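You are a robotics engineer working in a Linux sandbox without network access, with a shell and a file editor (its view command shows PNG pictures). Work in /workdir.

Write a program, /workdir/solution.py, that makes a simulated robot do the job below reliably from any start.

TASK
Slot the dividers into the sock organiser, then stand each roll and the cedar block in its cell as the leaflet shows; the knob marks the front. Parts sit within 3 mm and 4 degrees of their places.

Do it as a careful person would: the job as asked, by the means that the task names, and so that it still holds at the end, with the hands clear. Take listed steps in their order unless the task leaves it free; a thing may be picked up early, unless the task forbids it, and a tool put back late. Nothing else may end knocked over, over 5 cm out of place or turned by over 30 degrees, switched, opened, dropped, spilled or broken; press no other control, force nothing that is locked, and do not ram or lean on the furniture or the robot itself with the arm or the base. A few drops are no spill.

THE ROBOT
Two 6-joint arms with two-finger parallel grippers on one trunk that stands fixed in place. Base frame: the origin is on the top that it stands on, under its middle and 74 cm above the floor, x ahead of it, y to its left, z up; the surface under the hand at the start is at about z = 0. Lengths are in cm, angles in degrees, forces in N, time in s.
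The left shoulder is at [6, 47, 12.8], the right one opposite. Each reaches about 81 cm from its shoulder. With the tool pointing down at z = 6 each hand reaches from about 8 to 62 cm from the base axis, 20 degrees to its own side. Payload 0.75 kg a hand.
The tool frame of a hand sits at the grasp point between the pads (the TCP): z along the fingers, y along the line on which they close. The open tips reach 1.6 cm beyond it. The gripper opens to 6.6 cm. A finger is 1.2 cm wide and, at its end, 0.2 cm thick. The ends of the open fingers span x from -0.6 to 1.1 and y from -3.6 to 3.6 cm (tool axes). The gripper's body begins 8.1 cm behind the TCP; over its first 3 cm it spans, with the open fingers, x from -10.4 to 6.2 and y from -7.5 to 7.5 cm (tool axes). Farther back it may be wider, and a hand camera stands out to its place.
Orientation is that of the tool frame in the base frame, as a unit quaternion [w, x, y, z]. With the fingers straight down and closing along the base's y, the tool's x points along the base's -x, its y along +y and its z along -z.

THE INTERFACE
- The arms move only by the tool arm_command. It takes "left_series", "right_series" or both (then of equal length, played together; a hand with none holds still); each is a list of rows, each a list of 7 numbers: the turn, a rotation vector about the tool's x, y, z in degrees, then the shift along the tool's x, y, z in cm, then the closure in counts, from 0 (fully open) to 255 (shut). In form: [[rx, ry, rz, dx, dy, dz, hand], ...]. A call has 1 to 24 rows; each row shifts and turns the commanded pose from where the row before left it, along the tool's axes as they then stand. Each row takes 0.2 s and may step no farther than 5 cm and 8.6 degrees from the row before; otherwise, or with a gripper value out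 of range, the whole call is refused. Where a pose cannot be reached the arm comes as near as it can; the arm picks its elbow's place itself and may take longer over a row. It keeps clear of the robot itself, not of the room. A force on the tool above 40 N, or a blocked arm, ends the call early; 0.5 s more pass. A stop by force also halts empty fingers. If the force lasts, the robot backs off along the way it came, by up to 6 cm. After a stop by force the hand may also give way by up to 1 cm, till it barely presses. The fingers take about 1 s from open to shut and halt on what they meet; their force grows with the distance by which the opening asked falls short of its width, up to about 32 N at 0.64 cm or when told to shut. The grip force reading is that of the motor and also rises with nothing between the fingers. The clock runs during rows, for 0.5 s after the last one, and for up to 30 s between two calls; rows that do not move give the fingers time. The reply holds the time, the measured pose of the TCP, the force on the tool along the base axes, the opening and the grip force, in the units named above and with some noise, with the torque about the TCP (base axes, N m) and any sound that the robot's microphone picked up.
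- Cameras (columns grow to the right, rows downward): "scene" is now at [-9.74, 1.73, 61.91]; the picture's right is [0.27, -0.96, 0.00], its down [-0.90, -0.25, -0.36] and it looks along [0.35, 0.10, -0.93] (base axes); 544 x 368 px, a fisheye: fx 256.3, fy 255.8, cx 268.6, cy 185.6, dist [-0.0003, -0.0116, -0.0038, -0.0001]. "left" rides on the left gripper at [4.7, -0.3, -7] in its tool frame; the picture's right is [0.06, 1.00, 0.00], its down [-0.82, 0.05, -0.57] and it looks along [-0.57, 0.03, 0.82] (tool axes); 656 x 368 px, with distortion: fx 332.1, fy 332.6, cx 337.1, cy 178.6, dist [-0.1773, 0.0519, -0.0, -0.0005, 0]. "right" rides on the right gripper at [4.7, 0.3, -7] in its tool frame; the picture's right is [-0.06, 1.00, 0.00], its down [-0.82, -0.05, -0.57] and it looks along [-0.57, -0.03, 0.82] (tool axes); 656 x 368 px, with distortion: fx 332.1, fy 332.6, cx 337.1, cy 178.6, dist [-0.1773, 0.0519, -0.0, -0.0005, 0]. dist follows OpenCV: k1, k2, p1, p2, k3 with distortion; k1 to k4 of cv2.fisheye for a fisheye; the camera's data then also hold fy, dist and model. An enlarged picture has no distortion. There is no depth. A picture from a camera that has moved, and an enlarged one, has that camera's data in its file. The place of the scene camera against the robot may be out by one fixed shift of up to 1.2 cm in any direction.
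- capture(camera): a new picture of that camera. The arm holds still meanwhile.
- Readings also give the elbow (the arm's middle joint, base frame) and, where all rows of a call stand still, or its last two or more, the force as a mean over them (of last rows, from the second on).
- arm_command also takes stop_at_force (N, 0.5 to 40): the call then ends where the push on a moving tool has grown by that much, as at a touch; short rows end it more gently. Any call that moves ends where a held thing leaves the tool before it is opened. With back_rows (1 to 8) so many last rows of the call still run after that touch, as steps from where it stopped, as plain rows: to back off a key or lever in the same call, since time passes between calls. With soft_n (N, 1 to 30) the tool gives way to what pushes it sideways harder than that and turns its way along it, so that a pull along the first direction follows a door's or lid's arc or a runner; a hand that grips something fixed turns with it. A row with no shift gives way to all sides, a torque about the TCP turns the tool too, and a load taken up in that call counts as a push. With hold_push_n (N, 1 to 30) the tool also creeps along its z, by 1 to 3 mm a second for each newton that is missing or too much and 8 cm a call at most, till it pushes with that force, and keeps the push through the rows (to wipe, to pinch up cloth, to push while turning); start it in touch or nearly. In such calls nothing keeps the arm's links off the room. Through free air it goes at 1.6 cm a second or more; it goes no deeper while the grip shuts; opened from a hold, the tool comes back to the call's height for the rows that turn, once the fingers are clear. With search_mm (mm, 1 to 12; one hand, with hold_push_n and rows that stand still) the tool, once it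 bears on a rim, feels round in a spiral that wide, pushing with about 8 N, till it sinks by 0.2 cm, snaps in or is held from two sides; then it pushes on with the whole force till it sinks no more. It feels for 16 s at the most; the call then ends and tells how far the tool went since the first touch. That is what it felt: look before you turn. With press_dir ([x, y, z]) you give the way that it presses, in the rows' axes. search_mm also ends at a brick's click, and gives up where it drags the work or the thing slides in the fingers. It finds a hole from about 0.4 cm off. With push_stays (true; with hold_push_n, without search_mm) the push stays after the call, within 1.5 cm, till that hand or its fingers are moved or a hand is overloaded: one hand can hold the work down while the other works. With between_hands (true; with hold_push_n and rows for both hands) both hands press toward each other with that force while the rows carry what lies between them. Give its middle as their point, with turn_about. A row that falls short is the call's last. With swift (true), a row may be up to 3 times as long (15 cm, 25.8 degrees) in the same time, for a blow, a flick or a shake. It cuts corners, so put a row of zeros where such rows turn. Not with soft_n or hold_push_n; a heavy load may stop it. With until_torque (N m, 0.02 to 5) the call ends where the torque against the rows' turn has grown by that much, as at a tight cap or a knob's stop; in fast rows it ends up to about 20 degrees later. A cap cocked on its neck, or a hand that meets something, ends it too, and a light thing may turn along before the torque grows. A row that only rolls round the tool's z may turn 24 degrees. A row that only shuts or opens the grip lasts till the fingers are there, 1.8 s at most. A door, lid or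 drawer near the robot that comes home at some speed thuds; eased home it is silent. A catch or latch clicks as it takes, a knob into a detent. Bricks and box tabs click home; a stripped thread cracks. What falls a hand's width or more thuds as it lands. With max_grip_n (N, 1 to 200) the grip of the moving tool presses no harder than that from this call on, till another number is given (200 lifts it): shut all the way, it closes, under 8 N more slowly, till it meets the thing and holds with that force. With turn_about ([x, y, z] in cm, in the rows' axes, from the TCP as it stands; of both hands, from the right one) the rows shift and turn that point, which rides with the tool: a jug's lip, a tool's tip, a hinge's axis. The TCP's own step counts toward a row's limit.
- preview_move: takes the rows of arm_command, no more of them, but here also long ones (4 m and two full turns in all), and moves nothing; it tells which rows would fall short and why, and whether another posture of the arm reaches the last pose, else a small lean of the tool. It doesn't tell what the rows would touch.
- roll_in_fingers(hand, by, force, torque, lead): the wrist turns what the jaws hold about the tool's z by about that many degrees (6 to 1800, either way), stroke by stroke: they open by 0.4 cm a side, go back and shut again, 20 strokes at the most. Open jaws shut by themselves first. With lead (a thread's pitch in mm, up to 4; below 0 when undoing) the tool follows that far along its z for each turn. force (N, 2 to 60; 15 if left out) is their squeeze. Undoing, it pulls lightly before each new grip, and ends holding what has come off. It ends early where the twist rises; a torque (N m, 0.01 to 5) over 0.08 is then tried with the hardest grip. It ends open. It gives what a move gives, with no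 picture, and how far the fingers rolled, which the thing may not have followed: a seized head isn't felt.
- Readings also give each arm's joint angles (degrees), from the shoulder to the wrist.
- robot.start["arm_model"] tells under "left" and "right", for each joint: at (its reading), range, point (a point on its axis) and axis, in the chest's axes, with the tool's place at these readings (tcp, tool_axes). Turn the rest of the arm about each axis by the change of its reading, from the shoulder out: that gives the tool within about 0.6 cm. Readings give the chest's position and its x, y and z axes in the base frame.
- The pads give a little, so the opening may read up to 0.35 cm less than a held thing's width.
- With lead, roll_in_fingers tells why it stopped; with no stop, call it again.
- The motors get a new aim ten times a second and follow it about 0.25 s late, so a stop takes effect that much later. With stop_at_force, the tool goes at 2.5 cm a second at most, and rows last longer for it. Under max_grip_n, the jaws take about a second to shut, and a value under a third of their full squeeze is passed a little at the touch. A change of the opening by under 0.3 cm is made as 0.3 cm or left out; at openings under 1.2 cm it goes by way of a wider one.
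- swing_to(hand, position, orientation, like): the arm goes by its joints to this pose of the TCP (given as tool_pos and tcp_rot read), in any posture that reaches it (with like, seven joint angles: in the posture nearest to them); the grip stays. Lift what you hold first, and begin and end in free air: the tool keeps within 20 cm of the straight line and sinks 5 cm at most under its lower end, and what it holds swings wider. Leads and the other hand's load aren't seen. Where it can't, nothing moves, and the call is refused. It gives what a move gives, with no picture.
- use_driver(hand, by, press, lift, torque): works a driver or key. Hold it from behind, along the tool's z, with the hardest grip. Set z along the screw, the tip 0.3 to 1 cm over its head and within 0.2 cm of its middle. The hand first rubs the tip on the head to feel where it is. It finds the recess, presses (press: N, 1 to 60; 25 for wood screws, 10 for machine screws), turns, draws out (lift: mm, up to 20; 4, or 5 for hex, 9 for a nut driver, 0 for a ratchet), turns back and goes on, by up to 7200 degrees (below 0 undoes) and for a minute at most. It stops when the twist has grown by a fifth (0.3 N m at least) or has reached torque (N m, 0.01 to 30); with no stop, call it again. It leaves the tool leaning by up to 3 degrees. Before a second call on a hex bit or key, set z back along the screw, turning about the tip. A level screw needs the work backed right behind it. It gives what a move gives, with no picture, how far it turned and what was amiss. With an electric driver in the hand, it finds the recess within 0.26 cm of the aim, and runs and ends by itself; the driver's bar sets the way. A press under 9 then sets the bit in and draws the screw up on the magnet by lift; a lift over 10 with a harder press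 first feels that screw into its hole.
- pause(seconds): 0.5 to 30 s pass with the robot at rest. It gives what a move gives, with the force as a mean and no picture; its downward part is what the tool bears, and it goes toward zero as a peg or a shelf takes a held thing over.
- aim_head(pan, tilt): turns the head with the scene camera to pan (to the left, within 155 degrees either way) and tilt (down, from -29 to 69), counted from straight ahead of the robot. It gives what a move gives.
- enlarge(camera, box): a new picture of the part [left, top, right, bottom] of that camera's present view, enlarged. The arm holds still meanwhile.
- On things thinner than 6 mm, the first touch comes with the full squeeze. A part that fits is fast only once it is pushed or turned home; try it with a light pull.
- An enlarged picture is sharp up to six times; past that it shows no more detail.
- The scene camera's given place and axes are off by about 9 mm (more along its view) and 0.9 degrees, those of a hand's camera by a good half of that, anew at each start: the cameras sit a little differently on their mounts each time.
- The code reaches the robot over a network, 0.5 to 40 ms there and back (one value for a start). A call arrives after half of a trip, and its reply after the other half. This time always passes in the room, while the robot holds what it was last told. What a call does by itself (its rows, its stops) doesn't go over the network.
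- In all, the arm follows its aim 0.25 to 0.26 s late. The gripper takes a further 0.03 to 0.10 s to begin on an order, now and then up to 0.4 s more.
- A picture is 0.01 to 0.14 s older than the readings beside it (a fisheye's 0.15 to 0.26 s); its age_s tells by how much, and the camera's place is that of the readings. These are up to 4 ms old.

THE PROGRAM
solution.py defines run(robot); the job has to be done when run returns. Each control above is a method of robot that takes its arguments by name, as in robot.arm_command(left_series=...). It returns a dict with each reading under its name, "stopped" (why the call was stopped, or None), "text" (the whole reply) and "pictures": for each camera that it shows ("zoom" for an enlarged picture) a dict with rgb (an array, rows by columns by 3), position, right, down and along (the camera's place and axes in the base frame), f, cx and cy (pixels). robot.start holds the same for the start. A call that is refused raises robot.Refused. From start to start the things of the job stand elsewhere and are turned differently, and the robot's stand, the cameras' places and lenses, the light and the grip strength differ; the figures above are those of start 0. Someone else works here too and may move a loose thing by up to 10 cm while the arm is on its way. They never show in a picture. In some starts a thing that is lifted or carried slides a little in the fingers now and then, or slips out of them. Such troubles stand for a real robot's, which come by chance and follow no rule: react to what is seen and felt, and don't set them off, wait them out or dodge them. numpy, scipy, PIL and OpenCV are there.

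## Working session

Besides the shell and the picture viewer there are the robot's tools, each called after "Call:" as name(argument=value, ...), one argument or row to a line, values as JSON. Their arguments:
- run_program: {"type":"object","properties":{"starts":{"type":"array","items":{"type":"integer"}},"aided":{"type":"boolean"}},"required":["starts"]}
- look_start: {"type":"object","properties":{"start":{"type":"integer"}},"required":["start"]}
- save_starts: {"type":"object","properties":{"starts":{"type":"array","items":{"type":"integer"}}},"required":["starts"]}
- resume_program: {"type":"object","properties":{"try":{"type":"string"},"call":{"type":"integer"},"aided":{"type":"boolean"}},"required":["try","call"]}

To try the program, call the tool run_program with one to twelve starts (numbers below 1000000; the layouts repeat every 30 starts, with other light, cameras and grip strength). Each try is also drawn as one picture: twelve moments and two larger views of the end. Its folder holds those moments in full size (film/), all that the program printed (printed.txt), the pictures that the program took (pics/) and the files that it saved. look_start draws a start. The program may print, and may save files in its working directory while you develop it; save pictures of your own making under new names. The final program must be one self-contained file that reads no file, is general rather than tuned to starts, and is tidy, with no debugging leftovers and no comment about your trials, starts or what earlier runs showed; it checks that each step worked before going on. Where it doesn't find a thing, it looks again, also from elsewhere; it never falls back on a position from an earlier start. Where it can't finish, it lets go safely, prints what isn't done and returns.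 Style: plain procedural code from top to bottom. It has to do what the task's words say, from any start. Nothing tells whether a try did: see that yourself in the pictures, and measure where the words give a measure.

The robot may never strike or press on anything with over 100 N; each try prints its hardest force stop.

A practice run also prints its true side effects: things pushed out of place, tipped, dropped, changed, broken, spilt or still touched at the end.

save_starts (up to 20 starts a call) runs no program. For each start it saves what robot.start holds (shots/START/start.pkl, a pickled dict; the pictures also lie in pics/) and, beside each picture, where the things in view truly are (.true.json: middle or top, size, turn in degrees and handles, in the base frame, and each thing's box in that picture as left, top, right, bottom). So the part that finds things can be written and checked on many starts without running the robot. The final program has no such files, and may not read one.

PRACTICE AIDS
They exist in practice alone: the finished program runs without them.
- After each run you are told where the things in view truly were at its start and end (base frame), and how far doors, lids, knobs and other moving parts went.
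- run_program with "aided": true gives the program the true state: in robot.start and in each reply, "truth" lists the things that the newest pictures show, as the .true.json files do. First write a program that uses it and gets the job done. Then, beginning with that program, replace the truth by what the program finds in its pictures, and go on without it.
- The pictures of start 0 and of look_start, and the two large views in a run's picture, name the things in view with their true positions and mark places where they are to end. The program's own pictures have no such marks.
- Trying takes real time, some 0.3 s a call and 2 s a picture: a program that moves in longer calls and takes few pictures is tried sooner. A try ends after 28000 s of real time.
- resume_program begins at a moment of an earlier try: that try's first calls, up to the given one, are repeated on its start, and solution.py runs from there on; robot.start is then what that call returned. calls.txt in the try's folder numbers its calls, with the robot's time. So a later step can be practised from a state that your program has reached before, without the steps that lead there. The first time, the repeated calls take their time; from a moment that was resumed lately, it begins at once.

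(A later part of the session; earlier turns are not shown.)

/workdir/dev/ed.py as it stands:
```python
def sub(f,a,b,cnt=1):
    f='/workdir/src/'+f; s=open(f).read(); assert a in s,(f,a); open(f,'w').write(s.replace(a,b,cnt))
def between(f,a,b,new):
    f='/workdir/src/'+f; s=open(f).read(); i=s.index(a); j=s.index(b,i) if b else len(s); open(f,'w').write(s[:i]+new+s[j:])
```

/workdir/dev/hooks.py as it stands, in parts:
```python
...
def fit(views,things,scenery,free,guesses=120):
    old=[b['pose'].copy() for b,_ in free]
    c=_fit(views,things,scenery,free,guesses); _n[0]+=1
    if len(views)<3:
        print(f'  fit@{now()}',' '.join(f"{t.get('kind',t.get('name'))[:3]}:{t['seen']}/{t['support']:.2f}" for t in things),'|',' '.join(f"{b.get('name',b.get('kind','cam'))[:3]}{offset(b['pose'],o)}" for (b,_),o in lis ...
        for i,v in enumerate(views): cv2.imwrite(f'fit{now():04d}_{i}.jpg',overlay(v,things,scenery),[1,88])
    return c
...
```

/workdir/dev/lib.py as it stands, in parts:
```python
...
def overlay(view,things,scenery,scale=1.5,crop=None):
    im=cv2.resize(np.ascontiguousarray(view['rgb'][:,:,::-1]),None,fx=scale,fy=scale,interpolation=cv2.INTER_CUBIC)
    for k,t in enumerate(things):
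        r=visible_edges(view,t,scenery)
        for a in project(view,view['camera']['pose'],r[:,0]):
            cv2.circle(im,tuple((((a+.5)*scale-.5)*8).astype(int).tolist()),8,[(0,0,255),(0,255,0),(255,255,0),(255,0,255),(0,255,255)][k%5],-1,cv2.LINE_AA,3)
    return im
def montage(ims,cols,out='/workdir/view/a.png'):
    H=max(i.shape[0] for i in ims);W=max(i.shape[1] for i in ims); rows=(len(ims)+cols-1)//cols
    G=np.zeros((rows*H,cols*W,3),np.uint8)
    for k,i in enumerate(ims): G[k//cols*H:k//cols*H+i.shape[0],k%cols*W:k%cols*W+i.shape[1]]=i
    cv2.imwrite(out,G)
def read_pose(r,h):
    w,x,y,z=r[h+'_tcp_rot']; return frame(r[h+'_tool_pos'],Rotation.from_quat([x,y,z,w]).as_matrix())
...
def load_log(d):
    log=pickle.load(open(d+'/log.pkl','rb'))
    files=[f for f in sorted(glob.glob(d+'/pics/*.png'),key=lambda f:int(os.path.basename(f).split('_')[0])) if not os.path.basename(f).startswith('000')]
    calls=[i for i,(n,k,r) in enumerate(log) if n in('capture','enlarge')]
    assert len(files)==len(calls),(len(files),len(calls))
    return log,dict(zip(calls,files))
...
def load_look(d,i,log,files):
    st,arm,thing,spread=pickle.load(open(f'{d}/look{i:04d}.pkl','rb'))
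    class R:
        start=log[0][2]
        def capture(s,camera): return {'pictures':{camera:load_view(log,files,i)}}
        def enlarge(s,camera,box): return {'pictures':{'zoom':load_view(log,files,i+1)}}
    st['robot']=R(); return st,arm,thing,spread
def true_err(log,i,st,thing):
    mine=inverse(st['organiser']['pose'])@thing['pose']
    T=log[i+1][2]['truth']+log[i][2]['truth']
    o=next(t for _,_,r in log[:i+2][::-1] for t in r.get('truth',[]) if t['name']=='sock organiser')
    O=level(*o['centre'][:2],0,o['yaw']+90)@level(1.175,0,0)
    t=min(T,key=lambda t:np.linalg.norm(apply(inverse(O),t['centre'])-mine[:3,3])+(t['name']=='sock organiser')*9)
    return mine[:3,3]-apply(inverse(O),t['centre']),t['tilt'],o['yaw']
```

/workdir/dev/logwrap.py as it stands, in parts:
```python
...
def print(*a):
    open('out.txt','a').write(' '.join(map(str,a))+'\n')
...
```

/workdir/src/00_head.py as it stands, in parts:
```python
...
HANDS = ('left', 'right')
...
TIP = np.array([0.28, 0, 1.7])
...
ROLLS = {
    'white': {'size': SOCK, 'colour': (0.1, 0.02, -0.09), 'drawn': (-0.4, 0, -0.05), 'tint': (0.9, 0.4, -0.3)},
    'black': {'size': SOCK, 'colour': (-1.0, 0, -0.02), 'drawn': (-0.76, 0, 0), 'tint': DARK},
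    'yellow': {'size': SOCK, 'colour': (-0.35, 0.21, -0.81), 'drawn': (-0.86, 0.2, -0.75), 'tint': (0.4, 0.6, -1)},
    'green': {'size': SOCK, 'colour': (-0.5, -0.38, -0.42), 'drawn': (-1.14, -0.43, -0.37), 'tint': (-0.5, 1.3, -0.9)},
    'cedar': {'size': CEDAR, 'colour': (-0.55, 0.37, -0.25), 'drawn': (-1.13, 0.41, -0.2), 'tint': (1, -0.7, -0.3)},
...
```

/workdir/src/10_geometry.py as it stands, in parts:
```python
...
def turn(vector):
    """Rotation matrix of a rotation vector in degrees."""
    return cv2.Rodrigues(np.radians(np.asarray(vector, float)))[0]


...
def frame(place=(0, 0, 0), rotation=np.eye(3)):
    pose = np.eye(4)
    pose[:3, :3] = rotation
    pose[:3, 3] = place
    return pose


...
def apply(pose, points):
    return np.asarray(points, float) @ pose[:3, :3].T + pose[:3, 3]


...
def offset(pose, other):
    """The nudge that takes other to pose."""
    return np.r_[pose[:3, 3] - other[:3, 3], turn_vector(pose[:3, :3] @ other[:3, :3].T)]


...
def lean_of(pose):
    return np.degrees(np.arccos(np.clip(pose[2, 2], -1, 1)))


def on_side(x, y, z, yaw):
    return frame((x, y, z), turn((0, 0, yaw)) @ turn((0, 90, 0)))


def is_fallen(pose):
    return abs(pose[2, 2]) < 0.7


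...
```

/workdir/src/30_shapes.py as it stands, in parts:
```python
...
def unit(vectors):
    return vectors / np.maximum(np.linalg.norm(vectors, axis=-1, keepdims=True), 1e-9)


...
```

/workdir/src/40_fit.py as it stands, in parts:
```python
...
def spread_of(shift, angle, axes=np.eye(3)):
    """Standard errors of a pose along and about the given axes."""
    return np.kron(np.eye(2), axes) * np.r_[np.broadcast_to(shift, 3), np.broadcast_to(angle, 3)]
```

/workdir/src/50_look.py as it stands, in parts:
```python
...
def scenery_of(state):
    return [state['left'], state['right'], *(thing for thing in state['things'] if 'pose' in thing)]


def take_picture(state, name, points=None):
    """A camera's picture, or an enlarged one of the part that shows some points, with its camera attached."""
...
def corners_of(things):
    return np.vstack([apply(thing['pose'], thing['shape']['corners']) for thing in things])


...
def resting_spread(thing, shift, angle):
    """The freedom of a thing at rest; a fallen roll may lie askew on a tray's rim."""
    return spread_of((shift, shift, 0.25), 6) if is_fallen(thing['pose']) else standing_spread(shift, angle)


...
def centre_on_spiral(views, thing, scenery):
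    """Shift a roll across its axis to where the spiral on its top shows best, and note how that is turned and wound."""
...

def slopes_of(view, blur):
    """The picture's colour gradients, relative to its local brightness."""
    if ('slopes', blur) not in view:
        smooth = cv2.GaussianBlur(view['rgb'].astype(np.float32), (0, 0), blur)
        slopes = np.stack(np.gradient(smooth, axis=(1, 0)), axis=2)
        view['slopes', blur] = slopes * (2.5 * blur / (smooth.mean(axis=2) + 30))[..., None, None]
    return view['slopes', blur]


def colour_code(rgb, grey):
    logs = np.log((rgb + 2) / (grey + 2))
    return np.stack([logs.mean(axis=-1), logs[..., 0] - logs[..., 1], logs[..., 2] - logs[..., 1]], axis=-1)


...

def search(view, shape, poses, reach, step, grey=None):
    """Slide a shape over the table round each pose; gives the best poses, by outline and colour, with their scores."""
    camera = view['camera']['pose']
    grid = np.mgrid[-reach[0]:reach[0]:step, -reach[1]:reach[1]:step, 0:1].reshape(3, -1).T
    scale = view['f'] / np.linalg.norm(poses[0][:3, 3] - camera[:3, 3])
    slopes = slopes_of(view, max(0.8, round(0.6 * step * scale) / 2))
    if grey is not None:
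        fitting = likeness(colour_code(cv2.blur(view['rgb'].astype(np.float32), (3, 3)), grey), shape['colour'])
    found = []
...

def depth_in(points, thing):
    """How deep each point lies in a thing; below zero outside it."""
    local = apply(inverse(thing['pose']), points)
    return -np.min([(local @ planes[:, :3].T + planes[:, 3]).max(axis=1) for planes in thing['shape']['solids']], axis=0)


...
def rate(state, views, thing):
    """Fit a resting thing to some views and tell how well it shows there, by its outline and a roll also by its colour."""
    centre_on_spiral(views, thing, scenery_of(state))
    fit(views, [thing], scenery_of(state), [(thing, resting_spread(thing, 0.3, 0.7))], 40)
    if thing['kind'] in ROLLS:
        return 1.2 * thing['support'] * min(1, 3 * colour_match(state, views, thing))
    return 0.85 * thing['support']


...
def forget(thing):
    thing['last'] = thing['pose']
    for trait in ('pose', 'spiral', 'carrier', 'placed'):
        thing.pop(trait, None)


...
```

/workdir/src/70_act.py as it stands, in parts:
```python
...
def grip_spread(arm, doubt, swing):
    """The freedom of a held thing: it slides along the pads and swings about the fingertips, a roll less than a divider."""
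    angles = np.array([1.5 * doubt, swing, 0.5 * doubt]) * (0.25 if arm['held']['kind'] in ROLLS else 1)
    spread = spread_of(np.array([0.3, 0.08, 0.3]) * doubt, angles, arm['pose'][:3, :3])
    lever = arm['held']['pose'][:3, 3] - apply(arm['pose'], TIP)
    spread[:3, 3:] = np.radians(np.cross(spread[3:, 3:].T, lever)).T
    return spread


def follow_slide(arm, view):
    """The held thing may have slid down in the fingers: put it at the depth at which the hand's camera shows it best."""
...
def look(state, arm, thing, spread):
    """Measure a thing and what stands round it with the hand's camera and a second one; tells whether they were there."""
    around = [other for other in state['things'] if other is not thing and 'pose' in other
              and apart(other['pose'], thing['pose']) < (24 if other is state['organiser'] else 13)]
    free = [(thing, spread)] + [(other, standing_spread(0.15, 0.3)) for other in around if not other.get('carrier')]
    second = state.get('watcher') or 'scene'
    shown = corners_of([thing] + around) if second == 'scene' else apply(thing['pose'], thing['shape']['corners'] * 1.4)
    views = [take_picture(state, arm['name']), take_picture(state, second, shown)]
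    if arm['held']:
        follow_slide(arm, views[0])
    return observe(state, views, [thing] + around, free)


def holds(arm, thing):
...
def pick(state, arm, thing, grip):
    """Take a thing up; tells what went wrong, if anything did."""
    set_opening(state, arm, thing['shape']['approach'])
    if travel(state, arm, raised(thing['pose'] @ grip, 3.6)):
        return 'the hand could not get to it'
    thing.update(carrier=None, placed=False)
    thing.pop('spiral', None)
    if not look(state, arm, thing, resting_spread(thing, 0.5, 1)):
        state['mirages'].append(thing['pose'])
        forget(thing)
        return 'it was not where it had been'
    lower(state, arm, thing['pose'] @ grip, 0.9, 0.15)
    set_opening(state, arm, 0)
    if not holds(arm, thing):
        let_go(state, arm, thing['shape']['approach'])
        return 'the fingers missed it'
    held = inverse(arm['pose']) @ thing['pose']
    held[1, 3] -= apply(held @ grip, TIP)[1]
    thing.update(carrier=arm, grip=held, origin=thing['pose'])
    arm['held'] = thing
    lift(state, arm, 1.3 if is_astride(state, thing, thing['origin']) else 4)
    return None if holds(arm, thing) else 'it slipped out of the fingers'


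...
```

```bash
cd /workdir && cat > dev/t23.py <<'EOF'
exec(open('dev/lib.py').read())
cases=[('runs/039_start22',i) for i in (58,104,153,201)]
for d in ('runs/039_start0','runs/039_start5','runs/039_start22'):
    for l in open(d+'/out.txt'):
        if l.startswith(('look','LOOKFAIL')) and 'slid' not in l and 'tilt' in l:
            t=float(l.split('tilt')[1].split()[0]); i=int(l.split()[1])-2
            if t>45 and (d,i) not in cases: cases.append((d,i))
logs={}
for d,i in cases:
    if d not in logs: logs[d]=load_log(d)
    log,files=logs[d]; out=[]
    for z,a in ((0.25,6),(0.5,12),(0.5,18)):
        st,arm,thing,spread=load_look(d,i,log,files)
        if 'phase' in thing: thing.pop('phase')
        ok=look(st,arm,thing,spread_of((0.5,0.5,z),a))
        e,t,_=true_err(log,i,st,thing)
        out.append(f"{'ok ' if ok else 'NO '} sup {thing['support']:.2f} e {np.linalg.norm(e):.2f} pitch {abs(lean_of(thing['pose'])-90):4.1f}")
    print(d[-7:],i,thing['kind'][:3],'true',abs(t-90),' | '.join(out))
EOF
python3 dev/t23.py
```

```text
start22 58 bla true 24 NO  sup 0.30 e 0.71 pitch  0.1 | ok  sup 0.33 e 0.42 pitch  5.3 | ok  sup 0.36 e 0.40 pitch 11.8
start22 104 bla true 25 ok  sup 0.34 e 0.65 pitch  4.7 | ok  sup 0.37 e 0.60 pitch  9.6 | ok  sup 0.43 e 0.58 pitch 16.4
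start22 153 bla true 23 ok  sup 0.36 e 0.54 pitch  5.9 | ok  sup 0.37 e 0.49 pitch  6.5 | ok  sup 0.34 e 0.37 pitch 13.2
start22 201 bla true 23 NO  sup 0.29 e 0.70 pitch  0.4 | ok  sup 0.33 e 0.58 pitch  6.0 | ok  sup 0.33 e 0.58 pitch  6.7
_start0 128 pur true 17 NO  sup 0.14 e 0.51 pitch  2.3 | NO  sup 0.17 e 0.51 pitch  2.3 | NO  sup 0.17 e 0.51 pitch  2.3
_start0 177 yel true 0 ok  sup 0.81 e 0.20 pitch  2.6 | ok  sup 0.82 e 0.13 pitch  1.0 | ok  sup 0.83 e 0.12 pitch  0.7
_start0 203 yel true 90 ok  sup 0.83 e 0.10 pitch 89.2 | ok  sup 0.83 e 0.11 pitch 89.2 | ok  sup 0.83 e 0.10 pitch 89.2
_start0 211 yel true 90 ok  sup 0.76 e 0.13 pitch 86.6 | ok  sup 0.75 e 0.14 pitch 86.6 | ok  sup 0.76 e 0.14 pitch 87.2
_start0 236 yel true 90 ok  sup 0.82 e 0.09 pitch 88.8 | ok  sup 0.82 e 0.09 pitch 88.8 | ok  sup 0.82 e 0.09 pitch 88.8
_start0 240 yel true 90 ok  sup 0.81 e 0.14 pitch 87.9 | ok  sup 0.81 e 0.14 pitch 88.0 | ok  sup 0.81 e 0.13 pitch 88.1
_start0 265 yel true 90 ok  sup 0.81 e 0.14 pitch 88.7 | ok  sup 0.80 e 0.11 pitch 89.2 | ok  sup 0.80 e 0.12 pitch 89.0
_start0 297 red true 0 ok  sup 0.83 e 0.09 pitch  0.3 | ok  sup 0.83 e 0.09 pitch  0.3 | ok  sup 0.83 e 0.09 pitch  0.2
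_start0 327 red true 90 ok  sup 0.78 e 0.05 pitch 89.2 | ok  sup 0.78 e 0.06 pitch 89.2 | ok  sup 0.78 e 0.07 pitch 89.2
_start0 333 red true 90 ok  sup 0.80 e 0.07 pitch 89.7 | ok  sup 0.80 e 0.06 pitch 89.5 | ok  sup 0.73 e 0.10 pitch 88.4
_start0 357 red true 90 ok  sup 0.79 e 0.31 pitch 89.6 | ok  sup 0.80 e 0.26 pitch 89.8 | ok  sup 0.83 e 0.25 pitch 89.8
_start0 382 red true 90 ok  sup 0.78 e 0.06 pitch 89.4 | ok  sup 0.78 e 0.06 pitch 89.4 | ok  sup 0.78 e 0.06 pitch 89.5
_start0 411 ced true 0 ok  sup 0.90 e 0.15 pitch  0.2 | ok  sup 0.90 e 0.15 pitch  0.2 | ok  sup 0.90 e 0.15 pitch  0.2
_start0 437 ced true 0 ok  sup 0.86 e 0.02 pitch  0.2 | ok  sup 0.86 e 0.01 pitch  0.3 | ok  sup 0.86 e 0.01 pitch  0.4
_start0 450 ced true 0 ok  sup 0.85 e 0.06 pitch  0.7 | ok  sup 0.84 e 0.06 pitch  0.6 | ok  sup 0.84 e 0.06 pitch  0.6
_start0 486 ced true 90 ok  sup 0.86 e 0.11 pitch 89.6 | ok  sup 0.86 e 0.11 pitch 89.6 | ok  sup 0.86 e 0.11 pitch 89.6
_start0 492 ced true 90 ok  sup 0.87 e 0.12 pitch 89.9 | ok  sup 0.87 e 0.13 pitch 89.9 | ok  sup 0.87 e 0.13 pitch 89.9
_start0 525 ced true 90 ok  sup 0.81 e 0.09 pitch 88.7 | ok  sup 0.84 e 0.13 pitch 87.9 | ok  sup 0.84 e 0.14 pitch 87.7
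_start0 529 ced true 90 ok  sup 0.85 e 0.02 pitch 89.8 | ok  sup 0.85 e 0.02 pitch 89.8 | ok  sup 0.85 e 0.02 pitch 89.8
_start0 563 ced true 90 ok  sup 0.85 e 0.04 pitch 89.5 | ok  sup 0.84 e 0.05 pitch 89.2 | ok  sup 0.84 e 0.06 pitch 89.2
_start0 567 ced true 90 ok  sup 0.87 e 0.08 pitch 89.3 | ok  sup 0.87 e 0.08 pitch 89.2 | ok  sup 0.87 e 0.08 pitch 89.1
_start0 602 ced true 90 ok  sup 0.84 e 0.15 pitch 88.7 | ok  sup 0.84 e 0.20 pitch 88.0 | ok  sup 0.84 e 0.21 pitch 87.8
_start0 606 ced true 90 ok  sup 0.89 e 0.07 pitch 89.9 | ok  sup 0.89 e 0.07 pitch 89.8 | ok  sup 0.89 e 0.07 pitch 89.9
_start0 640 ced true 90 ok  sup 0.86 e 0.06 pitch 89.4 | ok  sup 0.86 e 0.07 pitch 89.2 | ok  sup 0.86 e 0.07 pitch 89.3
_start0 644 ced true 90 ok  sup 0.87 e 0.03 pitch 89.4 | ok  sup 0.87 e 0.04 pitch 89.3 | ok  sup 0.87 e 0.04 pitch 89.3
_start0 678 ced true 90 ok  sup 0.85 e 0.05 pitch 89.1 | ok  sup 0.84 e 0.09 pitch 88.4 | ok  sup 0.84 e 0.10 pitch 88.1
_start0 682 ced true 90 ok  sup 0.88 e 0.06 pitch 89.3 | ok  sup 0.87 e 0.07 pitch 89.1 | ok  sup 0.87 e 0.07 pitch 89.1
_start0 719 ced true 90 ok  sup 0.83 e 0.05 pitch 87.8 | ok  sup 0.73 e 0.12 pitch 89.1 | ok  sup 0.86 e 0.06 pitch 87.8
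_start0 817 pur true 17 NO  sup 0.23 e 1.03 pitch 18.5 | NO  sup 0.24 e 1.03 pitch 18.5 | NO  sup 0.25 e 1.03 pitch 18.5
_start0 840 ced true 90 ok  sup 0.77 e 0.06 pitch 88.7 | ok  sup 0.77 e 0.06 pitch 88.6 | ok  sup 0.77 e 0.06 pitch 88.7
_start0 866 ced true 90 ok  sup 0.73 e 0.25 pitch 85.4 | ok  sup 0.77 e 0.28 pitch 84.6 | ok  sup 0.77 e 0.28 pitch 84.7
_start5 79 pur true 0 ok  sup 0.49 e 0.26 pitch  0.8 | ok  sup 0.59 e 0.28 pitch  0.9 | ok  sup 0.59 e 0.27 pitch  1.2
_start5 170 bla true 20 ok  sup 0.40 e 0.42 pitch  2.2 | ok  sup 0.43 e 0.43 pitch  2.5 | ok  sup 0.52 e 0.17 pitch 18.3
_start5 272 whi true 0 ok  sup 0.74 e 0.13 pitch  0.5 | ok  sup 0.75 e 0.14 pitch  0.4 | ok  sup 0.74 e 0.14 pitch  0.4
_start5 373 yel true 0 ok  sup 0.88 e 0.10 pitch  0.3 | ok  sup 0.87 e 0.10 pitch  0.2 | ok  sup 0.88 e 0.11 pitch  0.2
_start5 400 yel true 0 ok  sup 0.83 e 0.16 pitch  0.9 | ok  sup 0.83 e 0.18 pitch  0.8 | ok  sup 0.83 e 0.18 pitch  0.6
_start5 404 yel true 0 ok  sup 0.82 e 0.30 pitch  1.1 | ok  sup 0.82 e 0.33 pitch  0.7 | ok  sup 0.82 e 0.32 pitch  0.9
_start5 425 yel true 0 ok  sup 0.81 e 0.14 pitch  2.4 | ok  sup 0.83 e 0.19 pitch  1.3 | ok  sup 0.83 e 0.19 pitch  1.4
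_start5 453 yel true 90 ok  sup 0.79 e 0.22 pitch 89.6 | ok  sup 0.80 e 0.25 pitch 89.5 | ok  sup 0.80 e 0.26 pitch 89.4
_start5 461 yel true 90 ok  sup 0.84 e 0.06 pitch 89.1 | ok  sup 0.84 e 0.06 pitch 89.1 | ok  sup 0.84 e 0.07 pitch 89.1
_start5 486 yel true 90 ok  sup 0.81 e 0.14 pitch 88.5 | ok  sup 0.81 e 0.15 pitch 88.5 | ok  sup 0.81 e 0.15 pitch 88.5
_start5 490 yel true 90 ok  sup 0.81 e 0.16 pitch 88.4 | ok  sup 0.81 e 0.17 pitch 88.4 | ok  sup 0.81 e 0.17 pitch 88.4
_start5 518 yel true 90 ok  sup 0.80 e 0.12 pitch 88.4 | ok  sup 0.76 e 0.07 pitch 88.6 | ok  sup 0.77 e 0.08 pitch 88.4
start22 295 yel true 0 ok  sup 0.75 e 0.17 pitch  0.3 | ok  sup 0.76 e 0.17 pitch  0.5 | ok  sup 0.76 e 0.17 pitch  0.5
start22 321 yel true 90 ok  sup 0.81 e 0.06 pitch 88.9 | ok  sup 0.81 e 0.07 pitch 88.9 | ok  sup 0.81 e 0.07 pitch 89.0
start22 329 yel true 90 ok  sup 0.80 e 0.13 pitch 88.8 | ok  sup 0.81 e 0.15 pitch 88.9 | ok  sup 0.82 e 0.16 pitch 88.9
start22 354 yel true 90 ok  sup 0.80 e 0.15 pitch 88.5 | ok  sup 0.79 e 0.12 pitch 88.6 | ok  sup 0.79 e 0.15 pitch 88.5
start22 358 yel true 90 ok  sup 0.80 e 0.12 pitch 89.1 | ok  sup 0.80 e 0.14 pitch 89.1 | ok  sup 0.81 e 0.13 pitch 89.4
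start22 391 yel true 90 ok  sup 0.79 e 0.08 pitch 89.6 | ok  sup 0.79 e 0.09 pitch 89.4 | ok  sup 0.78 e 0.08 pitch 89.4
start22 395 yel true 90 ok  sup 0.78 e 0.05 pitch 88.5 | ok  sup 0.78 e 0.05 pitch 88.7 | ok  sup 0.77 e 0.04 pitch 88.8
start22 421 yel true 90 ok  sup 0.80 e 0.10 pitch 88.6 | ok  sup 0.81 e 0.11 pitch 88.7 | ok  sup 0.81 e 0.13 pitch 88.7
start22 453 pur true 0 ok  sup 0.48 e 0.11 pitch  0.3 | ok  sup 0.48 e 0.10 pitch  0.1 | ok  sup 0.48 e 0.11 pitch  0.1
start22 542 whi true 0 ok  sup 0.63 e 0.11 pitch  0.5 | ok  sup 0.63 e 0.08 pitch  0.8 | ok  sup 0.62 e 0.08 pitch  0.9
start22 567 whi true 0 ok  sup 0.79 e 0.09 pitch  0.2 | ok  sup 0.79 e 0.09 pitch  0.0 | ok  sup 0.79 e 0.09 pitch  0.1
start22 571 whi true 0 ok  sup 0.87 e 0.14 pitch  0.4 | ok  sup 0.87 e 0.15 pitch  0.4 | ok  sup 0.87 e 0.15 pitch  0.5
start22 598 whi true 90 ok  sup 0.79 e 0.12 pitch 88.8 | ok  sup 0.77 e 0.32 pitch 86.2 | ok  sup 0.76 e 0.32 pitch 86.0
start22 606 whi true 90 ok  sup 0.82 e 0.24 pitch 88.1 | ok  sup 0.82 e 0.25 pitch 88.2 | ok  sup 0.83 e 0.25 pitch 88.2
start22 631 whi true 90 ok  sup 0.76 e 0.10 pitch 89.7 | ok  sup 0.76 e 0.11 pitch 89.5 | ok  sup 0.76 e 0.11 pitch 89.6
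start22 664 red true 0 ok  sup 0.72 e 0.10 pitch  0.3 | ok  sup 0.73 e 0.12 pitch  0.1 | ok  sup 0.73 e 0.12 pitch  0.1
start22 691 red true 0 ok  sup 0.69 e 0.06 pitch  0.5 | ok  sup 0.69 e 0.07 pitch  0.7 | ok  sup 0.69 e 0.07 pitch  0.8
start22 695 red true 0 ok  sup 0.66 e 0.12 pitch  0.6 | ok  sup 0.67 e 0.12 pitch  0.7 | ok  sup 0.66 e 0.12 pitch  0.7
start22 721 red true 90 ok  sup 0.78 e 0.10 pitch 89.1 | ok  sup 0.78 e 0.10 pitch 89.1 | ok  sup 0.77 e 0.10 pitch 89.0
start22 726 red true 90 ok  sup 0.77 e 0.09 pitch 89.6 | ok  sup 0.77 e 0.09 pitch 89.6 | ok  sup 0.77 e 0.09 pitch 89.6
start22 752 red true 90 ok  sup 0.74 e 0.06 pitch 89.5 | ok  sup 0.74 e 0.05 pitch 89.5 | ok  sup 0.75 e 0.05 pitch 89.5
start22 756 red true 90 ok  sup 0.78 e 0.05 pitch 89.4 | ok  sup 0.78 e 0.05 pitch 89.4 | ok  sup 0.78 e 0.05 pitch 89.4
start22 782 red true 90 ok  sup 0.79 e 0.08 pitch 89.3 | ok  sup 0.79 e 0.09 pitch 89.3 | ok  sup 0.79 e 0.09 pitch 89.3
start22 786 red true 90 ok  sup 0.78 e 0.09 pitch 89.3 | ok  sup 0.78 e 0.10 pitch 89.3 | ok  sup 0.79 e 0.09 pitch 89.3
start22 814 red true 90 ok  sup 0.77 e 0.11 pitch 89.2 | ok  sup 0.77 e 0.11 pitch 89.3 | ok  sup 0.77 e 0.12 pitch 89.4
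start22 818 red true 90 ok  sup 0.78 e 0.11 pitch 89.2 | ok  sup 0.78 e 0.11 pitch 89.2 | ok  sup 0.79 e 0.12 pitch 89.2
start22 844 red true 90 ok  sup 0.77 e 0.10 pitch 89.4 | ok  sup 0.78 e 0.11 pitch 89.4 | ok  sup 0.77 e 0.11 pitch 89.4
start22 848 red true 90 ok  sup 0.79 e 0.13 pitch 89.2 | ok  sup 0.79 e 0.13 pitch 89.2 | ok  sup 0.79 e 0.14 pitch 89.2
start22 876 red true 90 ok  sup 0.77 e 0.12 pitch 89.2 | ok  sup 0.77 e 0.12 pitch 89.3 | ok  sup 0.77 e 0.12 pitch 89.3
start22 880 red true 90 ok  sup 0.79 e 0.14 pitch 89.2 | ok  sup 0.79 e 0.14 pitch 89.3 | ok  sup 0.79 e 0.14 pitch 89.3
start22 907 red true 90 ok  sup 0.77 e 0.14 pitch 89.3 | ok  sup 0.77 e 0.14 pitch 89.3 | ok  sup 0.77 e 0.15 pitch 89.3
```

```bash
cd /workdir && cat > dev/t23.py <<'EOF'
exec(open('dev/lib.py').read())
cases=[('runs/039_start22',i) for i in (58,104,153,201,295,453,542,664)]+[('runs/039_start0',i) for i in (128,177,297,411,817)]+[('runs/039_start5',i) for i in (79,170,272,373)]
def follow_slope(state, views, thing):
    axis = unit(thing['pose'][:3, 2] * (1, 1, 0)); trials=[]
    others = [other for other in scenery_of(state) if other is not thing]
    yaw=np.degrees(np.arctan2(axis[1],axis[0]))
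    for slope in (0, -20, 20):
        trial = {**thing, 'pose': on_side(*thing['pose'][:2,3], thing['shape']['radius']+0.4+abs(slope)/40, yaw) @ frame(rotation=turn((0,slope,0)))}
        fit(views, [trial], others, [(trial, spread_of((0.8,0.8,0.3),6))], 200)
        trials.append((trial['support'], trial['pose']))
    print('    ',[round(t[0],2) for t in trials],end='')
    thing['pose']=max(trials,key=lambda t:t[0])[1]
logs={}; ims=[]
for d,i in cases:
    if d not in logs: logs[d]=load_log(d)
    log,files=logs[d]; out=[]
    st,arm,thing,spread=load_look(d,i,log,files)
    views=[take_picture(st,arm['name']),take_picture(st,'scene',corners_of([thing]))]
    follow_slope(st,views,thing)
    ok=look(st,arm,thing,spread_of((0.5,0.5,0.25),6))
    e,t,_=true_err(log,i,st,thing)
    print(d[-7:],i,thing['kind'][:3],'true',abs(t-90),f"{'ok ' if ok else 'NO '} sup {thing['support']:.2f} e {np.linalg.norm(e):.2f} pitch {abs(lean_of(thing['pose'])-90):4.1f}")
    if abs(t-90)>5 and i not in (153,201): ims+= [overlay(v,[thing],scenery_of(st),0.8) for v in views]
montage(ims,4)
EOF
python3 dev/t23.py
```

```text
     [np.float32(0.33), np.float32(0.14), np.float32(0.28)]start22 58 bla true 24 ok  sup 0.33 e 0.61 pitch  3.7
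     [np.float32(0.31), np.float32(0.38), np.float32(0.3)]start22 104 bla true 25 ok  sup 0.39 e 0.24 pitch 21.2
     [np.float32(0.38), np.float32(0.17), np.float32(0.28)]start22 153 bla true 23 ok  sup 0.36 e 0.65 pitch  4.0
     [np.float32(0.31), np.float32(0.34), np.float32(0.5)]start22 201 bla true 23 ok  sup 0.48 e 0.46 pitch 22.0
     [np.float32(0.75), np.float32(0.39), np.float32(0.36)]start22 295 yel true 0 ok  sup 0.76 e 0.18 pitch  0.7
     [np.float32(0.49), np.float32(0.29), np.float32(0.16)]start22 453 pur true 0 ok  sup 0.49 e 0.11 pitch  0.1
     [np.float32(0.58), np.float32(0.39), np.float32(0.39)]start22 542 whi true 0 ok  sup 0.62 e 0.08 pitch  1.0
     [np.float32(0.7), np.float32(0.43), np.float32(0.41)]start22 664 red true 0 ok  sup 0.72 e 0.12 pitch  0.2
     [np.float32(0.16), np.float32(0.07), np.float32(0.31)]_start0 128 pur true 17 ok  sup 0.31 e 0.09 pitch 18.5
     [np.float32(0.74), np.float32(0.53), np.float32(0.44)]_start0 177 yel true 0 ok  sup 0.82 e 0.11 pitch  0.7
     [np.float32(0.83), np.float32(0.46), np.float32(0.41)]_start0 297 red true 0 ok  sup 0.83 e 0.09 pitch  0.2
     [np.float32(0.88), np.float32(0.55), np.float32(0.31)]_start0 411 ced true 0 ok  sup 0.90 e 0.15 pitch  0.3
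     [np.float32(0.28), np.float32(0.44), np.float32(0.23)]_start0 817 pur true 17 ok  sup 0.42 e 0.34 pitch 20.2
     [np.float32(0.43), np.float32(0.28), np.float32(0.25)]_start5 79 pur true 0 ok  sup 0.56 e 0.31 pitch  0.8
     [np.float32(0.41), np.float32(0.33), np.float32(0.52)]_start5 170 bla true 20 ok  sup 0.52 e 0.18 pitch 19.1
     [np.float32(0.75), np.float32(0.56), np.float32(0.46)]_start5 272 whi true 0 ok  sup 0.75 e 0.14 pitch  0.2
     [np.float32(0.83), np.float32(0.51), np.float32(0.44)]_start5 373 yel true 0 ok  sup 0.87 e 0.11 pitch  0.1
```

View /workdir/view/a.png

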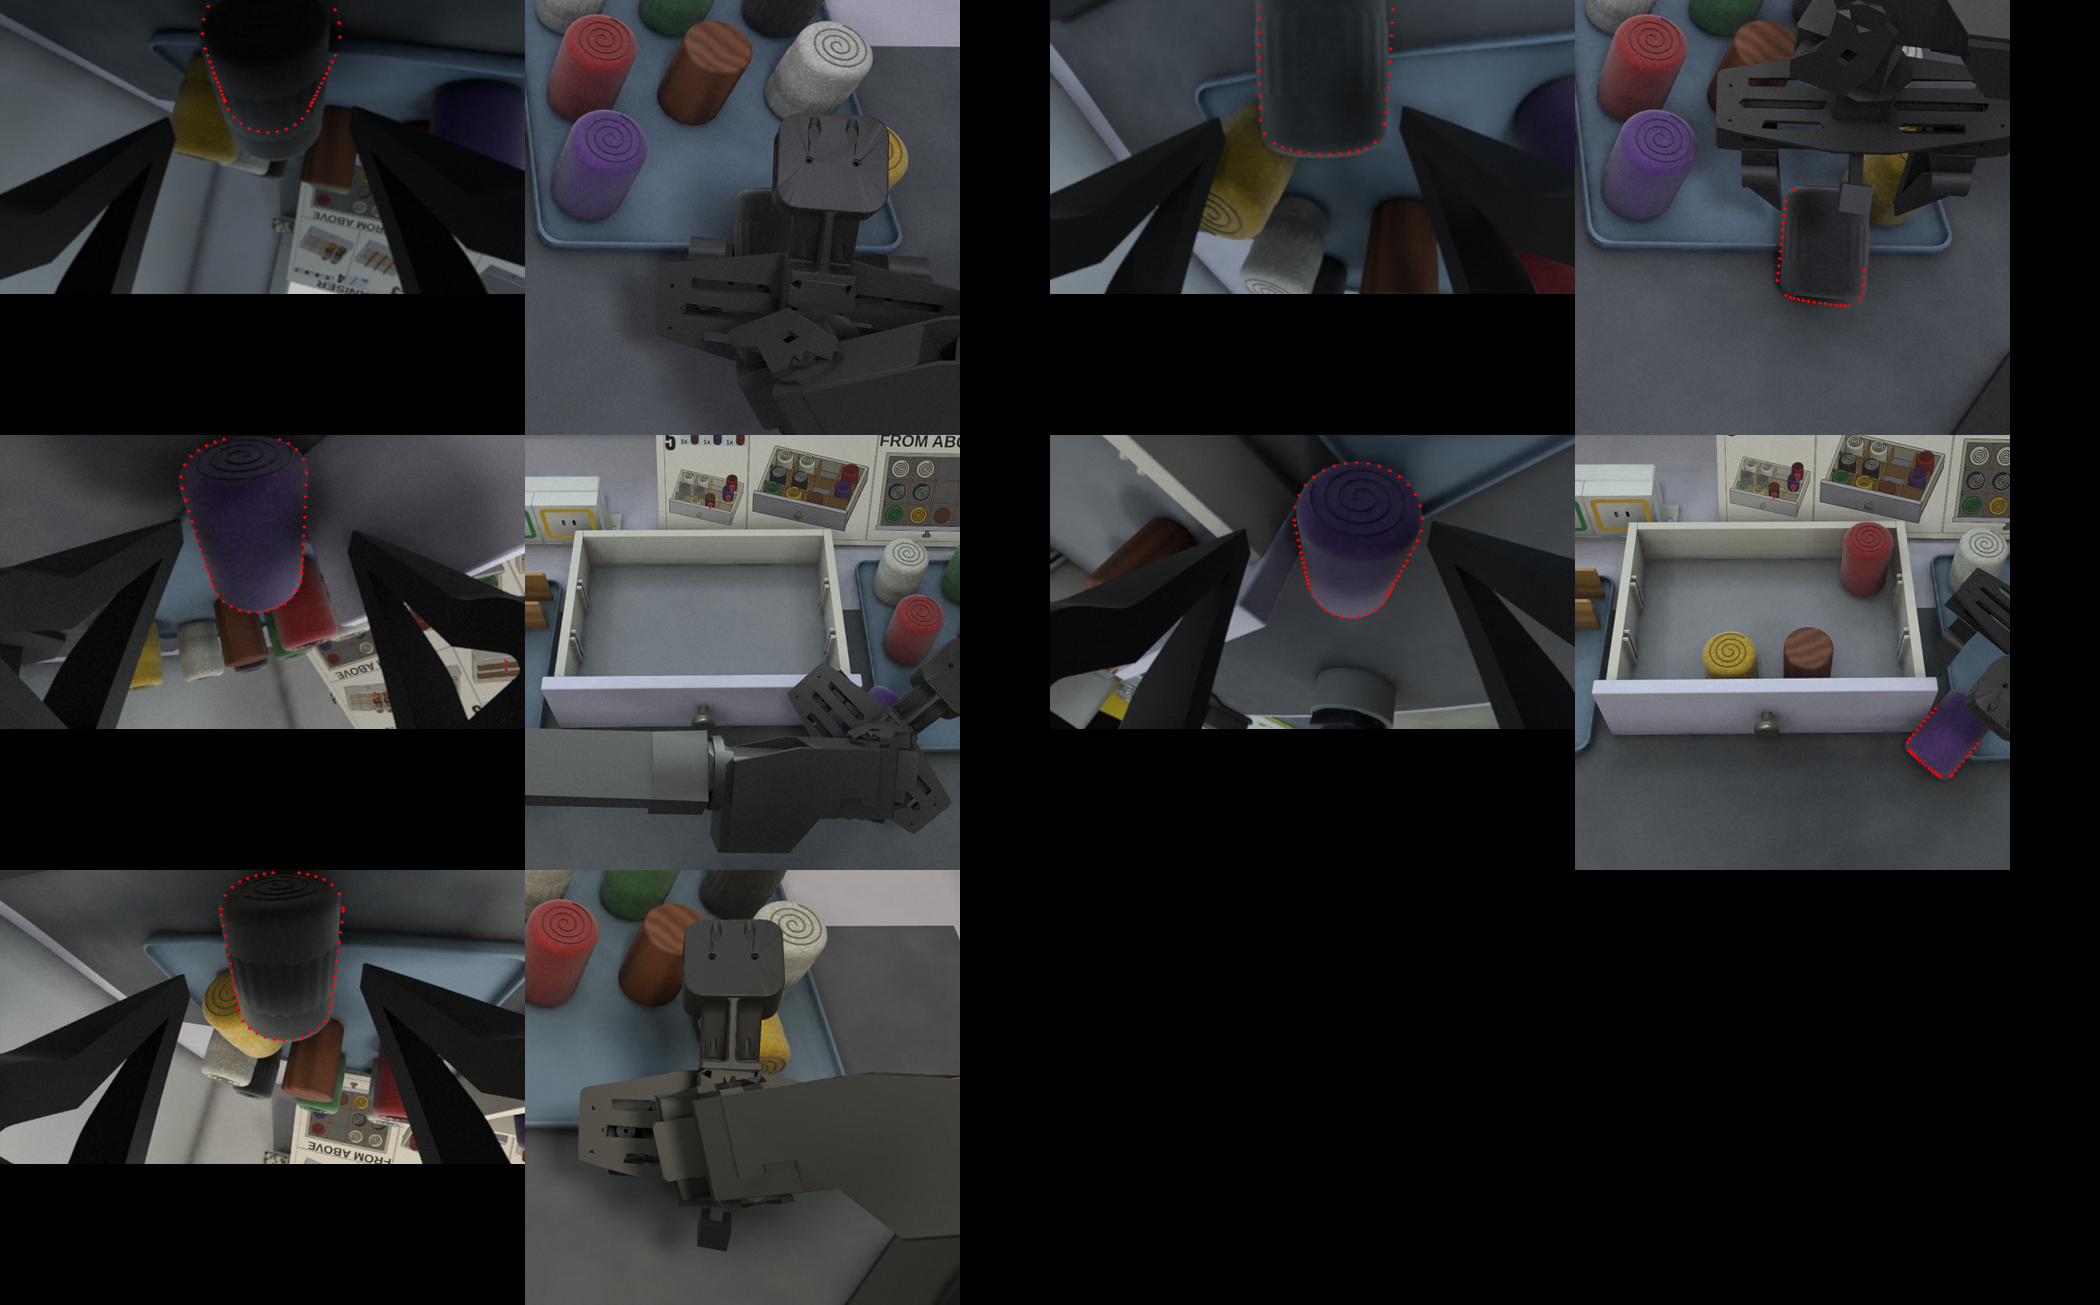

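```bash
cd /workdir && cat > /tmp/e2.py <<'EOF'
exec(open('/workdir/dev/ed.py').read())
sub('50_look.py','''def slopes_of(view, blur):''','''def follow_slope(views, thing, scenery):
    """A fallen roll may lie with one end on a tray's rim: give it the slope at which the views show it best."""
    (x, y, _), axis, trials = thing['pose'][:3, 3], thing['pose'][:3, 2], []
    flat = turn(np.degrees(np.arcsin(axis[2])) * unit(np.cross((0, 0, 1), axis))) @ thing['pose'][:3, :3]
    for slope in (0, -20, 20):
        middle = (x, y, thing['shape']['radius'] + 0.4 + abs(slope) / 40)
        trials.append({**thing, 'pose': frame(middle, turn(slope * unit(np.cross((0, 0, 1), axis))) @ flat)})
        fit(views, trials[-1:], [other for other in scenery if other is not thing], [(trials[-1], resting_spread(thing, 0.8, 0))])
    thing['pose'] = max(trials, key=lambda trial: trial['support'])['pose']


def slopes_of(view, blur):''')
sub('50_look.py','''    centre_on_spiral(views, thing, scenery_of(state))
    fit(''','''    (follow_slope if is_fallen(thing['pose']) else centre_on_spiral)(views, thing, scenery_of(state))
    fit(''')
sub('70_act.py','''        follow_slide(arm, views[0])
''','''        follow_slide(arm, views[0])
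    elif is_fallen(thing['pose']):
        follow_slope(views, thing, scenery_of(state))
''')
sub('70_act.py','''    thing.pop('spiral', None)
    if not look(state, arm, thing, resting_spread(thing, 0.5, 1)):
        state['mirages'].append(thing['pose'])
        forget(thing)
        return 'it was not where it had been'
''','''    thing.pop('spiral', None)
    planned = thing['pose']
    if not look(state, arm, thing, resting_spread(thing, 0.5, 1)):
        state['mirages'].append(thing['pose'])
        forget(thing)
        return 'it was not where it had been'
    if np.linalg.norm(offset(thing['pose'], planned)[3:]) > 12:
        return 'it lay otherwise than it had seemed'
''')
sub('70_act.py','''    """The freedom of a held thing: it slides along the pads and swings about the fingertips, a roll less than a divider."""
    angles = np.array([1.5 * doubt, swing, 0.5 * doubt]) * (0.25 if arm['held']['kind'] in ROLLS else 1)
    spread = spread_of(np.array([0.3, 0.08, 0.3]) * doubt, angles, arm['pose'][:3, :3])
    lever = arm['held']['pose'][:3, 3] - apply(arm['pose'], TIP)
''','''    """The freedom of a held thing: it slides along the pads and swings about the fingertips, least of all a hanging roll."""
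    thing = arm['held']
    looseness = 1.5 if is_fallen(thing['origin']) else 0.25 if thing['kind'] in ROLLS else 1
    spread = spread_of(np.array([0.3, 0.08, 0.3]) * doubt, np.array([1.5 * doubt, swing, 0.5 * doubt]) * looseness, arm['pose'][:3, :3])
    lever = thing['pose'][:3, 3] - apply(arm['pose'], TIP)
''')
EOF
python3 /tmp/e2.py; sed -i 's/slopes_of/gradients_of/g' src/50_look.py; python3 - <<'EOF'
import re
f='/workdir/src/50_look.py'; s=open(f).read()
i=s.index('def gradients_of'); j=s.index('def colour_code')
s=s[:i]+s[i:j].replace('slopes','gradients')+s[j:]
i=s.index('def search'); j=s.index('def depth_in')
s=s[:i]+s[i:j].replace('slopes','gradients')+s[j:]
open(f,'w').write(s)
EOF
grep -n "slope" src/*.py | cut -c1-150
cat > dev/t23.py <<'EOF'
exec(open('dev/lib.py').read())
cases=[('runs/039_start22',i) for i in (58,104,153,201,295,453,542,664)]+[('runs/039_start0',i) for i in (128,177,297,411,817)]+[('runs/039_start5',i) for i in (79,170,272,373)]
logs={}
for d,i in cases:
    if d not in logs: logs[d]=load_log(d)
    log,files=logs[d]
    st,arm,thing,spread=load_look(d,i,log,files); p0=thing['pose']; t0=time.time()
    ok=look(st,arm,thing,resting_spread(thing,0.5,1))
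    e,t,_=true_err(log,i,st,thing)
    print(d[-7:],i,thing['kind'][:3],'true',abs(t-90),f"{'ok ' if ok else 'NO '} sup {thing['support']:.2f} e {np.linalg.norm(e):.2f} pitch {abs(lean_of(thing['pose'])-90):4.1f} turned {np.linalg.norm(offset(thing['pose'],p0)[3:]):.1f} {time.time()-t0:.1f}s")
EOF
python3 dev/t23.py
```

```text
src/40_fit.py:44:    slope = values[:, 2 * gap:] - values[:, :-2 * gap]
src/40_fit.py:45:    before, here, after = slope[:, :-2], slope[:, 1:-1], slope[:, 2:]
src/50_look.py:93:def follow_slope(views, thing, scenery):
src/50_look.py:94:    """A fallen roll may lie with one end on a tray's rim: give it the slope at which the views show it best."""
src/50_look.py:97:    for slope in (0, -20, 20):
src/50_look.py:98:        middle = (x, y, thing['shape']['radius'] + 0.4 + abs(slope) / 40)
src/50_look.py:99:        trials.append({**thing, 'pose': frame(middle, turn(slope * unit(np.cross((0, 0, 1), axis))) @ flat)})
src/50_look.py:227:    (follow_slope if is_fallen(thing['pose']) else centre_on_spiral)(views, thing, scenery_of(state))
src/70_act.py:64:        follow_slope(views, thing, scenery_of(state))
start22 58 bla true 24 ok  sup 0.34 e 0.61 pitch  4.2 turned 5.0 0.2s
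start22 104 bla true 25 ok  sup 0.43 e 0.49 pitch 18.4 turned 17.1 0.2s
start22 153 bla true 23 ok  sup 0.37 e 0.67 pitch  4.3 turned 1.9 0.3s
start22 201 bla true 23 ok  sup 0.49 e 0.45 pitch 22.6 turned 23.4 0.2s
start22 295 yel true 0 ok  sup 0.76 e 0.18 pitch  0.6 turned 1.1 0.2s
start22 453 pur true 0 ok  sup 0.47 e 0.11 pitch  0.4 turned 0.7 0.2s
start22 542 whi true 0 ok  sup 0.62 e 0.08 pitch  1.0 turned 2.1 0.2s
start22 664 red true 0 ok  sup 0.73 e 0.12 pitch  0.1 turned 0.6 0.4s
_start0 128 pur true 17 ok  sup 0.32 e 0.09 pitch 18.0 turned 15.9 0.3s
_start0 177 yel true 0 ok  sup 0.83 e 0.11 pitch  0.6 turned 4.0 0.2s
_start0 297 red true 0 ok  sup 0.83 e 0.09 pitch  0.2 turned 2.1 0.4s
_start0 411 ced true 0 ok  sup 0.90 e 0.15 pitch  0.3 turned 0.5 0.3s
_start0 817 pur true 17 ok  sup 0.42 e 0.31 pitch 19.7 turned 1.4 0.3s
_start5 79 pur true 0 ok  sup 0.38 e 0.57 pitch  1.6 turned 1.6 0.1s
_start5 170 bla true 20 ok  sup 0.52 e 0.17 pitch 18.8 turned 19.6 0.2s
_start5 272 whi true 0 ok  sup 0.75 e 0.15 pitch  0.3 turned 2.0 0.3s
_start5 373 yel true 0 ok  sup 0.87 e 0.11 pitch  0.2 turned 2.5 0.2s
```

```bash
cd /workdir && cat > dev/t24.py <<'EOF'
exec(open('dev/lib.py').read())
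for d in sorted(glob.glob('runs/031*'))+sorted(glob.glob('runs/039*')):
    log=pickle.load(open(d+'/log.pkl','rb'))
    cmd={h:read_pose(log[0][2],h) for h in HANDS}; E=[]
    for i,(n,k,r) in enumerate(log):
        if n!='arm_command': continue
        for h in HANDS:
            if h+'_series' not in k: continue
            rows=k[h+'_series']
            for row in rows: cmd[h]=cmd[h]@frame(row[3:6],turn(row[:3]))
            if r['stopped']: cmd[h]=read_pose(r,h)
            o=offset(read_pose(r,h),cmd[h])
            if len(rows)>3 and len(rows)<24: E.append((np.linalg.norm(o[:3]),np.linalg.norm(o[3:])))
    E=np.array(E); print(d,len(E),np.percentile(E,[50,95,100],axis=0).T.round(1).tolist())
EOF
python3 dev/t24.py
```

```text
runs/031_start100 95 [[0.8, 2.5, 2.9], [1.4, 3.1, 3.4]]
runs/031_start103 79 [[0.7, 1.8, 2.5], [1.0, 2.0, 2.3]]
runs/031_start42 98 [[0.6, 1.6, 2.0], [1.0, 1.9, 2.2]]
runs/031_start43 90 [[0.6, 1.7, 2.4], [1.2, 2.2, 2.5]]
runs/031_start44 71 [[0.6, 1.9, 2.1], [0.9, 2.1, 2.2]]
runs/031_start45 92 [[0.7, 1.7, 2.1], [1.0, 1.8, 2.0]]
runs/031_start46 88 [[0.6, 1.5, 2.0], [1.0, 1.9, 2.2]]
runs/031_start47 89 [[0.7, 1.9, 2.3], [1.1, 2.3, 2.7]]
runs/031_start48 81 [[0.9, 2.5, 2.9], [1.4, 3.2, 3.4]]
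runs/031_start50 83 [[0.7, 1.5, 2.0], [1.0, 1.9, 2.2]]
runs/039_start0 151 [[0.7, 5.2, 5.4], [1.3, 8.2, 8.6]]
runs/039_start22 136 [[0.5, 1.6, 2.2], [0.9, 2.0, 2.4]]
runs/039_start5 90 [[0.4, 1.4, 1.7], [0.8, 1.7, 2.3]]
```

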